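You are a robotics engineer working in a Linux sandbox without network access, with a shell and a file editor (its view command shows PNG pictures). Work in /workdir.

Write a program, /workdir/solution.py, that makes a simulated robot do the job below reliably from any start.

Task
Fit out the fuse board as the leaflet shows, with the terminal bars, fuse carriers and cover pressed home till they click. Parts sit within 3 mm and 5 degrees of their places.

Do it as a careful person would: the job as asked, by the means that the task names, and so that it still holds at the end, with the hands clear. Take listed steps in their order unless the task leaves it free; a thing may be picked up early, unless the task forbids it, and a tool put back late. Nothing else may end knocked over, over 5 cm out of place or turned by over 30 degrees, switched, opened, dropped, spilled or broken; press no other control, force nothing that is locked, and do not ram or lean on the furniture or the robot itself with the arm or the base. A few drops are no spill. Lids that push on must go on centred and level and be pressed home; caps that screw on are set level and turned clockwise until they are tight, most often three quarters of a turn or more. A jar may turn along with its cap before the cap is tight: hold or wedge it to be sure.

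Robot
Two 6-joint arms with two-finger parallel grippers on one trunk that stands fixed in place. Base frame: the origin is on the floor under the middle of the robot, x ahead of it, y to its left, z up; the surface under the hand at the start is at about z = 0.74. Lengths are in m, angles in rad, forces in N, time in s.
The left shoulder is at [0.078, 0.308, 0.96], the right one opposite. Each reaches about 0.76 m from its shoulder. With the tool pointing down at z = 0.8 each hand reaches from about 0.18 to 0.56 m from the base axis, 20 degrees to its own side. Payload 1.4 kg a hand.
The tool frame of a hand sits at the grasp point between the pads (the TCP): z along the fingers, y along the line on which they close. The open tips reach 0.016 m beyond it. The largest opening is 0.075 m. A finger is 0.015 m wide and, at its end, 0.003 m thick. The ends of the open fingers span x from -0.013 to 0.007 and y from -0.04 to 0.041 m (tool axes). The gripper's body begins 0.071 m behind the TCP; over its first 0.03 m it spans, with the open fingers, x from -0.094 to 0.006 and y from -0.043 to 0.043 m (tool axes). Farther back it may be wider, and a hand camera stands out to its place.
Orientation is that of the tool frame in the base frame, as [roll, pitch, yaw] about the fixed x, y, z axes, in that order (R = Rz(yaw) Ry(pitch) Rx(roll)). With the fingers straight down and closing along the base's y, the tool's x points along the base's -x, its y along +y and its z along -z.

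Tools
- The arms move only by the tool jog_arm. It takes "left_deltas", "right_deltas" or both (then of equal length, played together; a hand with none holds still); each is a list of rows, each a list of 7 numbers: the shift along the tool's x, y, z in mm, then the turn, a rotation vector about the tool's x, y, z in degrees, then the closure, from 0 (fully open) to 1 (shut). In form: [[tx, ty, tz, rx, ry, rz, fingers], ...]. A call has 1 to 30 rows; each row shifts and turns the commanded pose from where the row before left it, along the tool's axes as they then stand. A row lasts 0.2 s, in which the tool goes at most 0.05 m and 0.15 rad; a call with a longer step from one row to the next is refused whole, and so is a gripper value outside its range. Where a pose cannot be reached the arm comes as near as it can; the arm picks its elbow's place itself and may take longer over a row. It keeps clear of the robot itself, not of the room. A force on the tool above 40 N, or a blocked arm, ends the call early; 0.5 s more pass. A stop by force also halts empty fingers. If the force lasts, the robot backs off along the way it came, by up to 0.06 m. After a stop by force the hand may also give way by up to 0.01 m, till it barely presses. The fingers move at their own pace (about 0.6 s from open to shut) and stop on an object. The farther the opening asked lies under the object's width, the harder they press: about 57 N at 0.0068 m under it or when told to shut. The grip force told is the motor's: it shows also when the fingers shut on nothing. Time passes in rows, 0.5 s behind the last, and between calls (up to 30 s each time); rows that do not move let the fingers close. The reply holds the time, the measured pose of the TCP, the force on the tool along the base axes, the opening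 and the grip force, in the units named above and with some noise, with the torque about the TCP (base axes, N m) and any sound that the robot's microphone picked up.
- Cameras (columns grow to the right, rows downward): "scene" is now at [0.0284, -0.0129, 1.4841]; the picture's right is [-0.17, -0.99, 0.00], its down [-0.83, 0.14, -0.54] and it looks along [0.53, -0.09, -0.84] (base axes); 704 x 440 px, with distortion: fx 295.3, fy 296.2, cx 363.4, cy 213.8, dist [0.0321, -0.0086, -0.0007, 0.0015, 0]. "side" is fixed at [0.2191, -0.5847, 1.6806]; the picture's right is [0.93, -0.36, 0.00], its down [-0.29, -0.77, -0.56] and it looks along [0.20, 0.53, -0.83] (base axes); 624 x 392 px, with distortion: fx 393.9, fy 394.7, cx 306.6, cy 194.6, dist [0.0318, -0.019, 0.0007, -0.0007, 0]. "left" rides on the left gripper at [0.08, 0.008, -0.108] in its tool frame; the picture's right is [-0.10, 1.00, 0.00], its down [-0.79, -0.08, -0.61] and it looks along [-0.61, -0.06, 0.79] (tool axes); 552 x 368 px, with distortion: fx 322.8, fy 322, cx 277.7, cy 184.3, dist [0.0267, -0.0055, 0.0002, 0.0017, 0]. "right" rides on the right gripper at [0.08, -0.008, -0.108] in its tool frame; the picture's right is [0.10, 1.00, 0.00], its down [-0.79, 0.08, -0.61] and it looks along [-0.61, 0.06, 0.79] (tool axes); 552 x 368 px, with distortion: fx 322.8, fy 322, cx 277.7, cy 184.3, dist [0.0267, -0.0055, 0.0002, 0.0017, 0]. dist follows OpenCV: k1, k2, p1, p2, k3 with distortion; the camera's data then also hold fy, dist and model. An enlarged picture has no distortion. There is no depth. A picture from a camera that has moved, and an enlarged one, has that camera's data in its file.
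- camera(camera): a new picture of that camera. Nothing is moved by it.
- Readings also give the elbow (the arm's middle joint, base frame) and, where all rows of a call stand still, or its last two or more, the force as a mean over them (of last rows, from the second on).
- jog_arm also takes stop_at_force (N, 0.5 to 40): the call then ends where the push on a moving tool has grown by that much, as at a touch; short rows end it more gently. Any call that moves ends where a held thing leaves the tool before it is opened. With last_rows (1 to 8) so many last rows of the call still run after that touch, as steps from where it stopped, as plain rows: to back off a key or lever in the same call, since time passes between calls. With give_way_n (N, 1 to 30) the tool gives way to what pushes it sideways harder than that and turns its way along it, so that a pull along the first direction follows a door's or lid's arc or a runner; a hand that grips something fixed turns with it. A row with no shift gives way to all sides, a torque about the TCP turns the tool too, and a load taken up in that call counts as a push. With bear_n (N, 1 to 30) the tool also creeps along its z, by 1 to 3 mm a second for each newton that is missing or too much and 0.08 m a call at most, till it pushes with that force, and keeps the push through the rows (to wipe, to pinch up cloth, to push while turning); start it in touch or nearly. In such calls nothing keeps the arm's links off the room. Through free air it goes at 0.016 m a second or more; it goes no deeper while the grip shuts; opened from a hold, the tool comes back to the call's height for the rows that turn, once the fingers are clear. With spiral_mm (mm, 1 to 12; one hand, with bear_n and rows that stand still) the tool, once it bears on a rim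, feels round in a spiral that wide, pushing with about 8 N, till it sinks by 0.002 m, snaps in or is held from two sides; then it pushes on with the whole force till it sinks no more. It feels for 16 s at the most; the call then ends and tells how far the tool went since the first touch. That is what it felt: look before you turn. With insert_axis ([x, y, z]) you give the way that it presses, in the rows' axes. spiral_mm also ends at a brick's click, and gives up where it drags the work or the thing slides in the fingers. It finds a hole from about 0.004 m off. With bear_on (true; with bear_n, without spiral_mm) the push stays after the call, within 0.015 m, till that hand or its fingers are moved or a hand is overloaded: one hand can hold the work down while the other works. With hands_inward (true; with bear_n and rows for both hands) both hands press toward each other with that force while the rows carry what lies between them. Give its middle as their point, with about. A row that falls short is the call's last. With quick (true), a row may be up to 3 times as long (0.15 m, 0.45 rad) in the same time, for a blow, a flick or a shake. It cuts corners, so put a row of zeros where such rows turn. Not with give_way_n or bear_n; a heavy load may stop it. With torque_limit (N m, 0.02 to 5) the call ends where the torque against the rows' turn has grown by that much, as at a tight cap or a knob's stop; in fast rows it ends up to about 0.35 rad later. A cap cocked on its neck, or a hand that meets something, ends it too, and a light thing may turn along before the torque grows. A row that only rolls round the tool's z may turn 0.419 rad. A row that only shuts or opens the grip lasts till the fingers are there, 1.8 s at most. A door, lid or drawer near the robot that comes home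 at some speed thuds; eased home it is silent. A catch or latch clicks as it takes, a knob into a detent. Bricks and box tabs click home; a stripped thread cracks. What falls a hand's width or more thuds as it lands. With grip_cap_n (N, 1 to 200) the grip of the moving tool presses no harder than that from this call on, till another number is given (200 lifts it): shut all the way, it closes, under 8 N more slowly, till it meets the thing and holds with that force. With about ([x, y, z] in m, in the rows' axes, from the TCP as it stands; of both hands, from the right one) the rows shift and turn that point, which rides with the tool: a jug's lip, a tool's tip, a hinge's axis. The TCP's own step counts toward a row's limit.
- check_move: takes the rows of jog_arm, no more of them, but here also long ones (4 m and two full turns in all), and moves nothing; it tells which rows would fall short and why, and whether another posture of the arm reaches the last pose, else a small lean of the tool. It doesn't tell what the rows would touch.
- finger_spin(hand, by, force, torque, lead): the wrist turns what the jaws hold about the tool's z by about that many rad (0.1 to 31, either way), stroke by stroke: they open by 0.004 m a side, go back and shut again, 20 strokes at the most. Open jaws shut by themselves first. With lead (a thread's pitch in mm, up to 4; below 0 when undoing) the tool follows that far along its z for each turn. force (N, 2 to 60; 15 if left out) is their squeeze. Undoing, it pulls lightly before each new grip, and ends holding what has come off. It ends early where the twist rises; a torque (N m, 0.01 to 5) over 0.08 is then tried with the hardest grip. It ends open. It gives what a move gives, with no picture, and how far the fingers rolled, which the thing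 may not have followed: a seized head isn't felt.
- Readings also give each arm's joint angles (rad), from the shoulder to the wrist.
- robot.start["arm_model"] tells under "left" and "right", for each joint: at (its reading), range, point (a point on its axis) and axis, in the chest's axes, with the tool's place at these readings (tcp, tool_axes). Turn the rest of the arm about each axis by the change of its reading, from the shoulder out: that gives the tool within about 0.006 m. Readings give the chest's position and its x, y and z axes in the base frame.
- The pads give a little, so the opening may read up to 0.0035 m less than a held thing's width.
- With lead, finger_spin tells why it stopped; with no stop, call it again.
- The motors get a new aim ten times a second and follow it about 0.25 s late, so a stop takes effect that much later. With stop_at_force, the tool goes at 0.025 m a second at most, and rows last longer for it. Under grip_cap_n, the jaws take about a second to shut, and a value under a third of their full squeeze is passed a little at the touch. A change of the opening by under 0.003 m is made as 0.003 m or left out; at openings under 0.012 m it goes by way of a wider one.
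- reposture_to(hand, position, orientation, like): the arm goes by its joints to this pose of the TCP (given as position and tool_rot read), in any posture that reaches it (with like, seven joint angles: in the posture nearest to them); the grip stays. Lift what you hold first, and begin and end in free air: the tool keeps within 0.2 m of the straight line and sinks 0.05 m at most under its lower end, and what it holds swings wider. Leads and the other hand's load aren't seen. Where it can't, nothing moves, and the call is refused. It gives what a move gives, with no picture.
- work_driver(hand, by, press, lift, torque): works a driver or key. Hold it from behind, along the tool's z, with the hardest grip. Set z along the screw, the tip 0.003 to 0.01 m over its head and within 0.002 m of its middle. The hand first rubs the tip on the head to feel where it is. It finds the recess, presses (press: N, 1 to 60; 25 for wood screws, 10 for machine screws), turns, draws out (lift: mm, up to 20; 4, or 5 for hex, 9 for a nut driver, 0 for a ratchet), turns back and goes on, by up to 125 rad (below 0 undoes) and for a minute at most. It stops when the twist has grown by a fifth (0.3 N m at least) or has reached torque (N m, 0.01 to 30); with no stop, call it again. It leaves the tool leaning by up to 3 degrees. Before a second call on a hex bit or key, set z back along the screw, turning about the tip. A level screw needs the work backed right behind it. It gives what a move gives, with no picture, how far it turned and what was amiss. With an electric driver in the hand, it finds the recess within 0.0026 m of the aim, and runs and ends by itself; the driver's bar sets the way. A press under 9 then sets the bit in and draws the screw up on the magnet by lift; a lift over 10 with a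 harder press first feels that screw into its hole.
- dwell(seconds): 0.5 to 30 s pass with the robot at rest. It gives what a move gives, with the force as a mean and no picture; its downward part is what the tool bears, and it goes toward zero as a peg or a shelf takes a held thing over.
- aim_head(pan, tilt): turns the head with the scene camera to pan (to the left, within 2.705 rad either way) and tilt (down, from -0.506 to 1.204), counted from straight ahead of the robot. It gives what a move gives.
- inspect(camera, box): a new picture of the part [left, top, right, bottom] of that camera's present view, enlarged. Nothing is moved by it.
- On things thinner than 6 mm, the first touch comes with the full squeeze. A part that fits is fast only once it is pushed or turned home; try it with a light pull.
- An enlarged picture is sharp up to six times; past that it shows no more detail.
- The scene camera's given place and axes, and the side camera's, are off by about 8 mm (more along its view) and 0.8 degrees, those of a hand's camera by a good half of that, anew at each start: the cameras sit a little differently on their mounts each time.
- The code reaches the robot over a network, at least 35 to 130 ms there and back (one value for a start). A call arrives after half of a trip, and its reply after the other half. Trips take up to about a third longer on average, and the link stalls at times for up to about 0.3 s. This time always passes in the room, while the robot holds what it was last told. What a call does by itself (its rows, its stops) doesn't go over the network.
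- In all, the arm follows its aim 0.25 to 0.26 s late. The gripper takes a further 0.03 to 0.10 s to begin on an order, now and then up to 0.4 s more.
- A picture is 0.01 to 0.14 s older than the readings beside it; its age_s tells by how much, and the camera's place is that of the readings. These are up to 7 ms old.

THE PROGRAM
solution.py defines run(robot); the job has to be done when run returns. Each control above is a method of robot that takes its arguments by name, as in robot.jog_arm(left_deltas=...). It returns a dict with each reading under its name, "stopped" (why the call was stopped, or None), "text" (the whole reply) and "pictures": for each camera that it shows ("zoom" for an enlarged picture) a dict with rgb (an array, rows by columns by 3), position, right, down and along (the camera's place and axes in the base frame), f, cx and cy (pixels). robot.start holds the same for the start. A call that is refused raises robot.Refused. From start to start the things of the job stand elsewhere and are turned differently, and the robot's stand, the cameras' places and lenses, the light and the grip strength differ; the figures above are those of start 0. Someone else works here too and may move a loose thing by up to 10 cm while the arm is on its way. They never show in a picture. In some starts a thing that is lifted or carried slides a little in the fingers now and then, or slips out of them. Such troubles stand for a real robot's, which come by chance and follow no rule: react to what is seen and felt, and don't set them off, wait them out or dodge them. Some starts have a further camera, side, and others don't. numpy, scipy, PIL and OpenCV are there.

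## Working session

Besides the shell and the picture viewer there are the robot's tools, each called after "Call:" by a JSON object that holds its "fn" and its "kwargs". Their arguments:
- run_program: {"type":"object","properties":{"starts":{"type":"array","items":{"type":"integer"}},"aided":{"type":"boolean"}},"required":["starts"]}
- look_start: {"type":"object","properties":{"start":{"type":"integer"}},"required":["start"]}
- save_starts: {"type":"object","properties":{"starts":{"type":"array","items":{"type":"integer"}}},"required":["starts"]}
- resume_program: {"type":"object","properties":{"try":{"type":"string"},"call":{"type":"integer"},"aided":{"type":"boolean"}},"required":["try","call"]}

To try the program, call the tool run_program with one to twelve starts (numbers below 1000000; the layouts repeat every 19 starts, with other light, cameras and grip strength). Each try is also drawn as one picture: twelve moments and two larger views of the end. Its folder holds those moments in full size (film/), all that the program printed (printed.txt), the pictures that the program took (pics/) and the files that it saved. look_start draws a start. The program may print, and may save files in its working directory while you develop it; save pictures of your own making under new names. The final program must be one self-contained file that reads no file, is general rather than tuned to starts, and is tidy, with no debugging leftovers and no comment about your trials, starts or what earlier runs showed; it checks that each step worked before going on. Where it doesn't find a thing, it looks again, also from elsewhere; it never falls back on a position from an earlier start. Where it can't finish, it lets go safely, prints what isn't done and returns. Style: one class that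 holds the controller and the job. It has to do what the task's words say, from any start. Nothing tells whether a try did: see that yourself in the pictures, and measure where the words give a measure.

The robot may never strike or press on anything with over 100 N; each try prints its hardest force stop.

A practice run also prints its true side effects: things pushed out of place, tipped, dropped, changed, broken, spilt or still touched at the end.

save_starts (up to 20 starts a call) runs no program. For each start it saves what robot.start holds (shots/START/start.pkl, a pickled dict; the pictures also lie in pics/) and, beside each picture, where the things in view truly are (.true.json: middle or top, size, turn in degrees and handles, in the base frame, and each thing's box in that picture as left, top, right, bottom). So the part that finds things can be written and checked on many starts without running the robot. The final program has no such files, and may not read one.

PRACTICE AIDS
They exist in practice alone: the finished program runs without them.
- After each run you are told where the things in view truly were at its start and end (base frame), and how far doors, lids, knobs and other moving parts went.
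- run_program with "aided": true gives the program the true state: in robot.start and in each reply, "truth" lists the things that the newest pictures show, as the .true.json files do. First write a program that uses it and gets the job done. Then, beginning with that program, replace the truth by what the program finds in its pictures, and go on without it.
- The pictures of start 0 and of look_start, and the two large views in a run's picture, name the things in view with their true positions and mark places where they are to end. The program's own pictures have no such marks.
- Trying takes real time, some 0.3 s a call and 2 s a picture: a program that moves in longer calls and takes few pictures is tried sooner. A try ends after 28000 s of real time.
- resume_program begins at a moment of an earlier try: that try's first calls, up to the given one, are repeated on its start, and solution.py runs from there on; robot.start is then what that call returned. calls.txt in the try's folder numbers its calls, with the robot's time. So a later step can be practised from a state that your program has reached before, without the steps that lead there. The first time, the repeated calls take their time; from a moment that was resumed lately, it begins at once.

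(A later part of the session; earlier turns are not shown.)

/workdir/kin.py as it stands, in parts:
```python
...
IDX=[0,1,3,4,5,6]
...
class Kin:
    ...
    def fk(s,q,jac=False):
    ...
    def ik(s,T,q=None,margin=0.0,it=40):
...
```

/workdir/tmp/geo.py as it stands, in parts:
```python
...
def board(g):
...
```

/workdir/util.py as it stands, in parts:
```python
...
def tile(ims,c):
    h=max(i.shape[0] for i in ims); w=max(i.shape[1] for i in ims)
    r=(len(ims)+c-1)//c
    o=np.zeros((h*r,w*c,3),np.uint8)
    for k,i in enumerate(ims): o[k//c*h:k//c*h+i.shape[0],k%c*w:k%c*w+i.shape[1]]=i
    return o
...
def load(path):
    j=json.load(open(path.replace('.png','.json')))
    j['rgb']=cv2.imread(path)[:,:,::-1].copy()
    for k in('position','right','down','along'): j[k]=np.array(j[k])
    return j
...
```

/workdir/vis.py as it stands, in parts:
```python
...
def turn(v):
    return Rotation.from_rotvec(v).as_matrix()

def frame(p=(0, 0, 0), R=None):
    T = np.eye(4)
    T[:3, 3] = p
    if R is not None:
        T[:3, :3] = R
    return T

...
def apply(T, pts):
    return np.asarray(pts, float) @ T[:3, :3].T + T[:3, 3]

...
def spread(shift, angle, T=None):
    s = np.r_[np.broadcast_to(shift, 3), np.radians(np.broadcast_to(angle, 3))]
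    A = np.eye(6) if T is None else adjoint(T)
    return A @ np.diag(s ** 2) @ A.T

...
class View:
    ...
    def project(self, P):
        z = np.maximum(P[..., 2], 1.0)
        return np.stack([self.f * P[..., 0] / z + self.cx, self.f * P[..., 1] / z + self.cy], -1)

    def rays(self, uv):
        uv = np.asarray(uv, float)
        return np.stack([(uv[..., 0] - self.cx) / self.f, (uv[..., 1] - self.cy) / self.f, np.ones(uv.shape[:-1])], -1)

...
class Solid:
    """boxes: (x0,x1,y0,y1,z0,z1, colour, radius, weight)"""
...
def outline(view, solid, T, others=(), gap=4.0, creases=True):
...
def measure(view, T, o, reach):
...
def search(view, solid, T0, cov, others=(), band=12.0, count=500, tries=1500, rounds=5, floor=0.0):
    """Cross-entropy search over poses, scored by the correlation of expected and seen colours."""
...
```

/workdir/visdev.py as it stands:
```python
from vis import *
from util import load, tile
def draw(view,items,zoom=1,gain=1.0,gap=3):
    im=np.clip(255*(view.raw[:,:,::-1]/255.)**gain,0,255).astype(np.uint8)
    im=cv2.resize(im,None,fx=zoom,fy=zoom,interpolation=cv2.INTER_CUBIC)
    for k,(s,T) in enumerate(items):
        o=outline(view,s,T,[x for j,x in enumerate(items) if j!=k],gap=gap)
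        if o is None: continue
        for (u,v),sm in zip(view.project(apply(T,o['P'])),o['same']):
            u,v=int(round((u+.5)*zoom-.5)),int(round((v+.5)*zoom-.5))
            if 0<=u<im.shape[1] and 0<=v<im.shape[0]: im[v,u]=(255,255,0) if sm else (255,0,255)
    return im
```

Call:
{"fn": "run_program", "kwargs": {"starts": [3]}}

```text
start 3: the program ran to its end; ended at 189 s after 100 calls; force stops 0; side effects: none; picture: runs/008_start3/film.png
truly, at the start (base frame, m): green fuse shield middle [0.391, 0.178, 0.747], turned -110.0 degrees; red fuse shield middle [0.48, 0.28, 0.747], turned -76.0 degrees; white fuse shield middle [0.456, 0.426, 0.747], turned -110.0 degrees; blue fuse shield middle [0.4, 0.233, 0.747], turned -93.0 degrees; red fuse shield middle [0.58, 0.292, 0.747], turned -75.0 degrees; yellow fuse shield middle [0.435, 0.346, 0.747], turned -66.0 degrees; white fuse shield middle [0.621, 0.382, 0.747], turned -122.0 degrees; blue fuse shield middle [0.579, 0.241, 0.747], turned -80.0 degrees; green fuse carrier middle [0.428, -0.414, 0.767], turned -72.0 degrees; red fuse carrier middle [0.379, -0.266, 0.767], turned -72.0 degrees; white fuse carrier middle [0.471, -0.29, 0.767], turned -72.0 degrees; blue fuse carrier middle [0.412, -0.365, 0.767], turned -72.0 degrees; red fuse carrier middle [0.504, -0.389, 0.767], turned -72.0 degrees; yellow fuse carrier middle [0.455, -0.241, 0.767], turned -72.0 degrees; white fuse carrier middle [0.396, -0.316, 0.767], turned -72.0 degrees; blue fuse carrier middle [0.488, -0.34, 0.767], turned -72.0 degrees
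truly, at the end (base frame, m): green fuse shield middle [0.391, 0.178, 0.747], turned -110.0 degrees; red fuse shield middle [0.48, 0.28, 0.747], turned -76.0 degrees; white fuse shield middle [0.456, 0.426, 0.747], turned -110.0 degrees; blue fuse shield middle [0.4, 0.233, 0.747], turned -93.0 degrees; red fuse shield middle [0.58, 0.292, 0.747], turned -75.0 degrees; yellow fuse shield middle [0.435, 0.346, 0.747], turned -66.0 degrees; white fuse shield middle [0.621, 0.382, 0.747], turned -122.0 degrees; blue fuse shield middle [0.579, 0.241, 0.747], turned -80.0 degrees; green fuse carrier middle [0.428, -0.414, 0.767], turned -72.0 degrees; red fuse carrier middle [0.379, -0.266, 0.767], turned -72.0 degrees; white fuse carrier middle [0.471, -0.29, 0.767], turned -72.0 degrees; blue fuse carrier middle [0.412, -0.365, 0.767], turned -72.0 degrees; red fuse carrier middle [0.504, -0.389, 0.767], turned -72.0 degrees; yellow fuse carrier middle [0.455, -0.241, 0.767], turned -72.0 degrees; white fuse carrier middle [0.396, -0.316, 0.767], turned -72.0 degrees; blue fuse carrier middle [0.488, -0.34, 0.767], turned -72.0 degrees
] [1.5, 0.4, -0.8]
dither [  0.4   0.3   1.4   0.1  -0.1   0.0] [-2.8, 1.4, -0.2]
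dither2 [  1.1   0.2  -1.9   0.2  -0.1  -0.0] [0.1, 0.2, -0.1]
dither2 [  0.7  -0.6  -0.2  -0.2  -0.1   0.0] [1.3, -0.7, 0.4]
dither2 [  0.1   1.7  -2.8   0.2   0.3  -0.1] [-7.7, 6.4, -1.5]
dither2 [  0.1   0.8  -1.2   0.2   0.1  -0.0] [4.8, -3.3, -0.6]
plain [  1.8   2.3   1.7  -0.0  -0.0   0.1] [-1.6, 1.6, -0.1]
STOP  None ["left hand out of reach, approached as far as the arm can: row 1 (row 1: the arm can't take that pose from this posture; short by 0.011 m and 0.0 rad)"]
plain [ -4.8   4.9   6.2  -1.4  -1.4   0.2] [-6.3, 6.1, 0.1]
plain [-11.0   8.6  -4.9   0.2   0.3   0.0] [-0.7, 1.9, -0.1]
plain [-11.8   7.3 -11.3   0.6   0.6   0.0] [-0.1, -1.0, 0.2]
tiny [ -8.4   5.2  -2.6   0.0  -0.2   0.4] [-1.1, 0.3, 1.4]
tiny [ -8.6   4.9  -3.7   0.1  -0.1   0.3] [0.8, -1.1, 0.4]
tiny [ -7.6   7.1  -4.5   0.1   0.2   0.1] [-1.3, 0.5, 0.4]
tiny [ -8.1   7.4  -8.5   0.4   0.4   0.0] [2.0, -2.3, -0.9]
slow [ -8.3   4.2  -1.5  -0.1  -0.2   0.3] [-0.5, 0.1, 1.1]
slow [ -9.6   4.1  -2.0   0.1  -0.2   0.1] [-6.2, 7.7, 0.1]
STOP  None ["left hand out of reach, approached as far as the arm can: row 2 (row 2: the arm can't take that pose from this posture; short by 0.009 m and 0.0 rad)"]
slow [-14.0   8.7  -6.2  -0.3  -0.5   0.2] [-2.5, 2.5, -0.1]
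slow [-14.6  10.4  -5.8  -0.1  -0.1   0.0] [6.7, -6.4, -0.1]
dither [-17.0  12.1 -14.8   0.3   0.3   0.1] [0.5, -1.0, 0.1]
dither [-16.6  10.6 -11.4   0.2   0.1   0.0] [0.3, 1.2, -0.1]
dither [-14.7  10.7  -9.9   0.1  -0.1   0.1] [0.4, -0.9, -0.1]
dither [-17.3  11.3 -12.2   0.2   0.1  -0.1] [5.7, -6.5, 0.2]
dither2 [-16.7  10.5 -10.9  -0.0  -0.0  -0.1] [2.6, -2.9, -0.2]
dither2 [-15.7  10.6  -9.3  -0.2  -0.0  -0.2] [-0.3, -0.7, 0.7]
dither2 [-15.1  11.0 -11.2   0.1  -0.0  -0.0] [-0.4, 0.8, -0.7]
dither2 [-15.7  10.2 -11.9  -0.0   0.1  -0.1] [2.4, -2.4, 0.2]
a [-16.6  14.1 -10.0   0.1   0.4  -0.0]
  [-15.4  12.6 -10.0   0.0   0.2   0.0]
  [-15.0  12.6  -9.0  -0.2   0.1  -0.0]
  [-15.4  12.3  -9.5  -0.1   0.2  -0.1]
  [-15.4  12.2  -9.5  -0.1   0.2  -0.1]
a [-18.4  12.8 -18.6   0.5   0.8   0.1]
  [-21.9  16.0 -24.5   1.2   1.5   0.0]
  [-18.3  12.7 -18.1   0.6   0.8   0.1]
  [-18.2  12.6 -18.0   0.6   0.8   0.1]
  [-18.3  12.4 -17.9   0.6   0.8   0.1]
a [-14.3  12.0 -11.4  -0.0   0.3   0.1]
  [-14.5  12.0 -11.8   0.1   0.3   0.0]
  [-14.6  12.0 -11.8   0.1   0.3   0.0]
  [-14.6  12.0 -11.8   0.1   0.3   0.0]
  [-14.7  12.0 -11.8   0.1   0.3   0.0]
```

```bash
cd /workdir; head -20 runs/008_start3/printed.txt | cut -c1-80; python3 - <<'EOF'
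import pickle,numpy as np
from kin import *
np.set_printoptions(precision=2,suppress=True,linewidth=200)
st=pickle.load(open('shots/3/start.pkl','rb')); K=Kin(st,'left')
L=pickle.load(open('runs/008_start3/log.pkl','rb'))
print({k for e in L for k in e['reply'] if len(k)>25})
for e in L[41:50]:
    q=np.array(e['state']['left_joint angles'])[IDX]; qc,r=K.ik(e['cmd']['left'],q); print(np.degrees(q),np.degrees(qc),round(r,4),e['state']['clock'],len(e['args']['left_deltas']))
# joint torque vs lag
X=[];Y=[]
for e in L[1:42]:
    q=np.array(e['state']['left_joint angles'])[IDX]; qc,r=K.ik(e['cmd']['left'],q); F,J,_=K.fk(q,True)
    X.append(qc-q); Y.append(J.T@np.r_[e['state']['left_ft_force'],e['state']['left_wrist_torque']])
X=np.array(X);Y=np.array(Y)
print([ (round(np.polyfit(X[:,j],Y[:,j],1)[0],1),round(np.corrcoef(X[:,j],Y[:,j])[0,1],2),Y[:,j].std().round(2)) for j in range(6)])
EOF
```

```text
plain [ -2.4   2.1  -6.8   0.6   0.7  -0.2] [2.3, -1.4, -1.0]
plain [ -0.6  -0.1  -5.3   0.4   0.4   0.0] [2.9, -2.4, -0.1]
plain [ -3.0   1.3  -4.9   0.6   0.5  -0.1] [2.3, -1.7, -1.0]
plain [ -0.8  -0.5   5.0  -0.0  -0.4   0.1] [0.4, -1.1, 0.7]
tiny [  0.2   0.1   1.6  -0.1   0.0  -0.2] [1.6, -0.6, 0.6]
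tiny [  0.0   1.6   0.2   0.1   0.1  -0.2] [-2.0, 1.1, -0.4]
tiny [ -0.7  -0.0  -1.3   0.1   0.3  -0.3] [6.2, -4.0, -0.1]
tiny [ -0.9   0.2  -4.9   0.4   0.4   0.0] [3.3, -2.1, 0.5]
slow [  1.3   1.0   5.0  -0.0  -0.3  -0.1] [-0.6, 1.0, 0.7]
slow [  1.1   0.4   3.9  -0.2  -0.2  -0.2] [0.5, 1.2, 1.4]
slow [ -0.6  -0.2  -1.3   0.2   0.2  -0.0] [1.3, -1.0, 0.9]
slow [  0.7   0.8   1.8  -0.0   0.0  -0.1] [2.3, -1.2, 0.8]
dither [  0.6  -0.4  -0.5   0.1   0.1   0.0] [-1.0, 0.1, -0.1]
dither [  0.4   0.3   1.7  -0.0  -0.1   0.1] [-0.6, 0.9, -0.7]
dither [ -0.2   0.7  -0.9   0.1   0.1   0.1] [1.5, 0.4, -0.8]
dither [  0.4   0.3   1.4   0.1  -0.1   0.0] [-2.8, 1.4, -0.2]
dither2 [  1.1   0.2  -1.9   0.2  -0.1  -0.0] [0.1, 0.2, -0.1]
dither2 [  0.7  -0.6  -0.2  -0.2  -0.1   0.0] [1.3, -0.7, 0.4]
dither2 [  0.1   1.7  -2.8   0.2   0.3  -0.1] [-7.7, 6.4, -1.5]
dither2 [  0.1   0.8  -1.2   0.2   0.1  -0.0] [4.8, -3.3, -0.6]
{"left joints allow a turn about the tool's z of", 'left hand out of reach, approached as far as the arm can'}
[ 43.09  61.02  44.58  47.21 112.59  37.3 ] [ 43.44  61.67  43.85  47.52 113.23  37.8 ] 0.0 88.3 4
[ 41.83  61.48  38.79  52.88 112.7   36.33] [ 41.63  60.52  38.79  53.06 112.4   36.06] 0.0 89.3 2
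[ 42.97  63.08  39.02  50.82 113.1   37.47] [ 43.32  63.11  39.4   50.48 113.18  37.69] 0.0 90.7 4
[ 42.91  74.48  16.21  63.08 112.99  37.41] [ 42.8   70.87  22.23  58.8  112.88  36.93] 0.0081 91.6 1
[ 43.6   55.41  56.32  39.48 113.27  38.1 ] [ 43.61  60.63  47.21  45.26 113.31  37.96] 0.0 93.1 4
[ 43.09  59.59  45.61  48.13 113.1   37.47] [ 42.73  64.45  33.91  54.41 112.91  37.12] 0.0 94.0 1
[ 44.58  58.33  52.43  43.2  113.67  39.02] [ 44.45  63.    42.32  48.11 113.69  38.79] 0.0 95.2 3
[ 44.4   59.19  45.78  48.87 113.67  38.79] [ 43.74  64.12  33.76  55.27 113.37  38.09] 0.0 96.0 1
[ 44.52  57.18  55.12  42.   113.67  38.79] [ 44.18  60.32  46.76  46.25 113.57  38.52] 0.0 97.3 3
[(np.float64(-81.2), np.float64(-0.54), np.float64(0.39)), (np.float64(25.9), np.float64(0.27), np.float64(0.9)), (np.float64(-104.4), np.float64(-0.57), np.float64(1.71)), (np.float64(69.6), np.float64(0.28), np.float64(1.37)), (np.float64(17.0), np.float64(0.54), np.float64(0.11)), (np.float64(-20.0), np.float64(-0.44), np.float64(0.16))]
```

```bash
cd /workdir
cat > tmp/bundle2.py <<'EOF'
from geo import *
from tips import *
def bundleW(views,make,G,free,reaches=(10,8,6,4,3,2,2),prior=4.0,T0=None):
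    G=dict(G); G00=dict(G)
    TW=lambda g:T0@frame([g['x'],g['y'],0],turn([0,0,np.radians(g['a'])]))
    for reach in reaches:
        S=make(G); H=np.eye(len(free))/prior**2; gs=np.array([G00[k]-G[k] for k in free])/prior**2
        for v,C in views:
            T=inv(C)@TW(G); o=outline(v,S,T,gap=3)
            if o is None: continue
            found,n,st=measure(v,T,o,reach); uv=v.project(apply(T,o['P'])); r=((found-uv)*n).sum(1)
            a,b,c,i,j=EDGES[o['edge']].T; N=np.arange(len(r)); J=[]
            for k in free:
                g={**G,k:G[k]+.01}; D=make(g).span-S.span; P=o['P'].copy(); P[N,b]+=D[o['box'],b,i]; P[N,c]+=D[o['box'],c,j]
                J.append(((v.project(apply(inv(C)@TW(g),P))-uv)*n).sum(1)/.01)
            J=np.array(J).T; w=(st+.05*(st>0))/(1+(r/max(.6,reach*.5))**2)**2; H+=(J.T*w)@J; gs+=J.T@(w*r)
        for k,x in zip(free,np.linalg.solve(H,gs)): G[k]+=x
    print({k:round(float(x),2) for k,x in G.items()}); return G,TW(G)
Gb,Ts=pickle.load(open('tmp/G.pkl','rb')); Gb={k:v*1.002 for k,v in Gb.items()}; SB=board(Gb); B=frame([537,0,740],turn([0,0,-np.pi/2]))
R='runs/005_start0/pics/'
def campose(f):
    v=View(load(f)); T0=inv(v.told)@B; T,m=search(v,SB,T0,spread(15,2)); T,q,_=fit(v,SB,T0,spread(30,4),T=T); return B@inv(T)
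Cs=campose('runs/002_start0/pics/006_zoom.png'); Cd=campose('runs/002_start0/pics/009_zoom.png')
V=lambda f,C:(View(load(f)),C)
if __name__=='__main__':
    tr=json.load(open('shots/0/pics/000_scene.true.json'))['things'] if (json:=__import__('json')) else 0
    ims=[]
    box=lambda col,r=0:(lambda g:Solid([(-g['w'],g['w'],-g['l'],g['l'],g['z0'],g['z1'],col,r,1)]))
    vs=[V('runs/002_start0/pics/008_zoom.png',Cs),V('runs/002_start0/pics/009_zoom.png',Cd)]
    for t,col in((tr[0],(40,130,50)),(tr[3],(40,60,170)),(tr[5],(225,190,30))):
        bundleW(vs,box(col),dict(x=0,y=0,a=0,w=11,l=26,z0=0,z1=14),['x','y','a','w','l','z1'],T0=frame([*np.array(t['centre'][:2])*1000,740],turn([0,0,np.radians(t['yaw'])])))
    vs=[V(R+'005_zoom.png',Cs),V(R+'003_zoom.png',Cs),V(R+'009_zoom.png',Cd),V(R+'010_zoom.png',Cd)]
    for t,col in((tr[12],(190,35,30)),(tr[15],(40,60,170))):
        G,T=bundleW(vs,box(col,1.5),dict(x=0,y=0,a=0,w=10,l=23,z0=22,z1=46),['x','y','a','w','l','z1','z0'],T0=frame([*np.array(t['centre'][:2])*1000,740],turn([0,0,np.radians(t['yaw'])])))
    vs=[V('runs/002_start0/pics/006_zoom.png',Cs),V('runs/002_start0/pics/005_zoom.png',Cs),V('runs/002_start0/pics/009_zoom.png',Cd)]
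    m=box((170,120,30)); G,T=bundleW(vs,m,dict(x=0,y=0,a=0,w=40,l=5,z0=0,z1=12),['x','y','a','w','l','z1'],T0=frame([671,-193,740],turn([0,0,np.radians(-86)])))
    ims+=[draw(v,[(m(G),inv(C)@T)])[a:a+150,b:b+260] for (v,C),(a,b) in zip(vs,((0,444),(292,330),(220,364)))]
    vs=[V(R+'004_zoom.png',Cs),V(R+'008_zoom.png',Cd)]
    m=lambda g:Solid([(-g['w'],g['w'],-g['l'],g['l'],0,g['z1'],(135,142,130),0,1),(-g['hw'],g['hw'],-g['hl'],g['hl'],g['z1'],g['z2'],(75,45,35),1,1)])
    for v,C in vs: v.rgb=(v.rgb-128)*3+128
    p=[vs[0][0].rays(np.array(u))@Cs[:3,:3].T for u in([122,353],[553,188])]; p=[Cs[:3,3]+d*(740-Cs[2,3])/d[2] for d in p]; print(p,np.linalg.norm(p[0]-p[1]))
    a=np.arctan2(*(p[1]-p[0])[1::-1]); T0=frame((p[0]+p[1])/2,turn([0,0,a]))@frame([0,33,0])
    G,T=bundleW(vs,m,dict(x=0,y=0,a=0,w=118,l=33,z1=46,hw=30,hl=5,z2=60),['x','y','a','w','l','z1','hw','hl','z2'],T0=T0,reaches=(14,12,10,8,6,4,3,2,2))
    ims=[np.hstack([i for i in ims]),*[draw(v,[(m(G),inv(C)@T)]) for v,C in vs]]
    cv2.imwrite('tmp/a.png',tile(ims[1:]+ims[:1],2)[:600])
EOF
python3 tmp/bundle2.py
```

```text
{'x': 1.49, 'y': -2.74, 'a': 0.02, 'w': 10.81, 'l': 25.94, 'z0': 0.0, 'z1': 14.74}
{'x': -1.5, 'y': -2.6, 'a': -0.5, 'w': 10.95, 'l': 25.93, 'z0': 0.0, 'z1': 13.76}
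{'x': -0.25, 'y': -3.49, 'a': 0.29, 'w': 10.88, 'l': 25.84, 'z0': 0.0, 'z1': 14.24}
{'x': -0.7, 'y': -2.51, 'a': -0.08, 'w': 8.89, 'l': 22.58, 'z0': 23.73, 'z1': 45.63}Traceback (most recent call last):
  File "/workdir/tmp/bundle2.py", line 34, in <module>
    G,T=bundleW(vs,box(col,1.5),dict(x=0,y=0,a=0,w=10,l=23,z0=22,z1=46),['x','y','a','w','l','z1','z0'],T0=frame([*np.array(t['centre'][:2])*1000,740],turn([0,0,np.radians(t['yaw'])])))
        ~~~~~~~^^^^^^^^^^^^^^^^^^^^^^^^^^^^^^^^^^^^^^^^^^^^^^^^^^^^^^^^^^^^^^^^^^^^^^^^^^^^^^^^^^^^^^^^^^^^^^^^^^^^^^^^^^^^^^^^^^^^^^^^^^^^^^^^^^^^^^^^^^^^^^^^^^^^^^^^^^^^^^^^^^^^^^^^^^
  File "/workdir/tmp/bundle2.py", line 11, in bundleW
    found,n,st=measure(v,T,o,reach); uv=v.project(apply(T,o['P'])); r=((found-uv)*n).sum(1)
               ~~~~~~~^^^^^^^^^^^^^
  File "/workdir/vis.py", line 169, in measure
    prof = sum(view.sample(pts + k * t[:, None]) for k in (-1.2, 0, 1.2)) / 3
           ~~~^^^^^^^^^^^^^^^^^^^^^^^^^^^^^^^^^^^^^^^^^^^^^^^^^^^^^^^^^^^
  File "/workdir/vis.py", line 169, in <genexpr>
    prof = sum(view.sample(pts + k * t[:, None]) for k in (-1.2, 0, 1.2)) / 3
               ~~~~~~~~~~~^^^^^^^^^^^^^^^^^^^^^^
  File "/workdir/vis.py", line 69, in sample
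    return cv2.remap(self.rgb if img is None else img, uv[..., 0], uv[..., 1], cv2.INTER_LINEAR, borderMode=cv2.BORDER_REPLICATE)
           ~~~~~~~~~^^^^^^^^^^^^^^^^^^^^^^^^^^^^^^^^^^^^^^^^^^^^^^^^^^^^^^^^^^^^^^^^^^^^^^^^^^^^^^^^^^^^^^^^^^^^^^^^^^^^^^^^^^^^^
cv2.error: OpenCV(4.12.0) /io/opencv/modules/imgproc/src/imgwarp.cpp:1703: error: (-215:Assertion failed) !_map1.empty() in function 'remap'
```

```bash
cd /workdir; ls; ls tmp runs; wc -l *.py tmp/*.py
```

```text
devbase.py
exp.py
kin.py
pics
runs
shots
solution.py
start0
tmp
util.py
vis.py
visdev.py
runs:
002_start0
003_start0
004_start0
005_start0
007_start0
007_start3
008_start3

tmp:
G.pkl
a.png
b.png
boards.pkl
bundle0.py
bundle1.py
bundle2.py
geo.py
lay.py
t.py
tips.py
tri.py
views.pkl
   36 devbase.py
   27 exp.py
   39 kin.py
  102 solution.py
   23 util.py
  273 vis.py
   12 visdev.py
   37 tmp/bundle0.py
   35 tmp/bundle1.py
   45 tmp/bundle2.py
   29 tmp/geo.py
   23 tmp/lay.py
   27 tmp/t.py
   43 tmp/tips.py
   34 tmp/tri.py
  785 total
```

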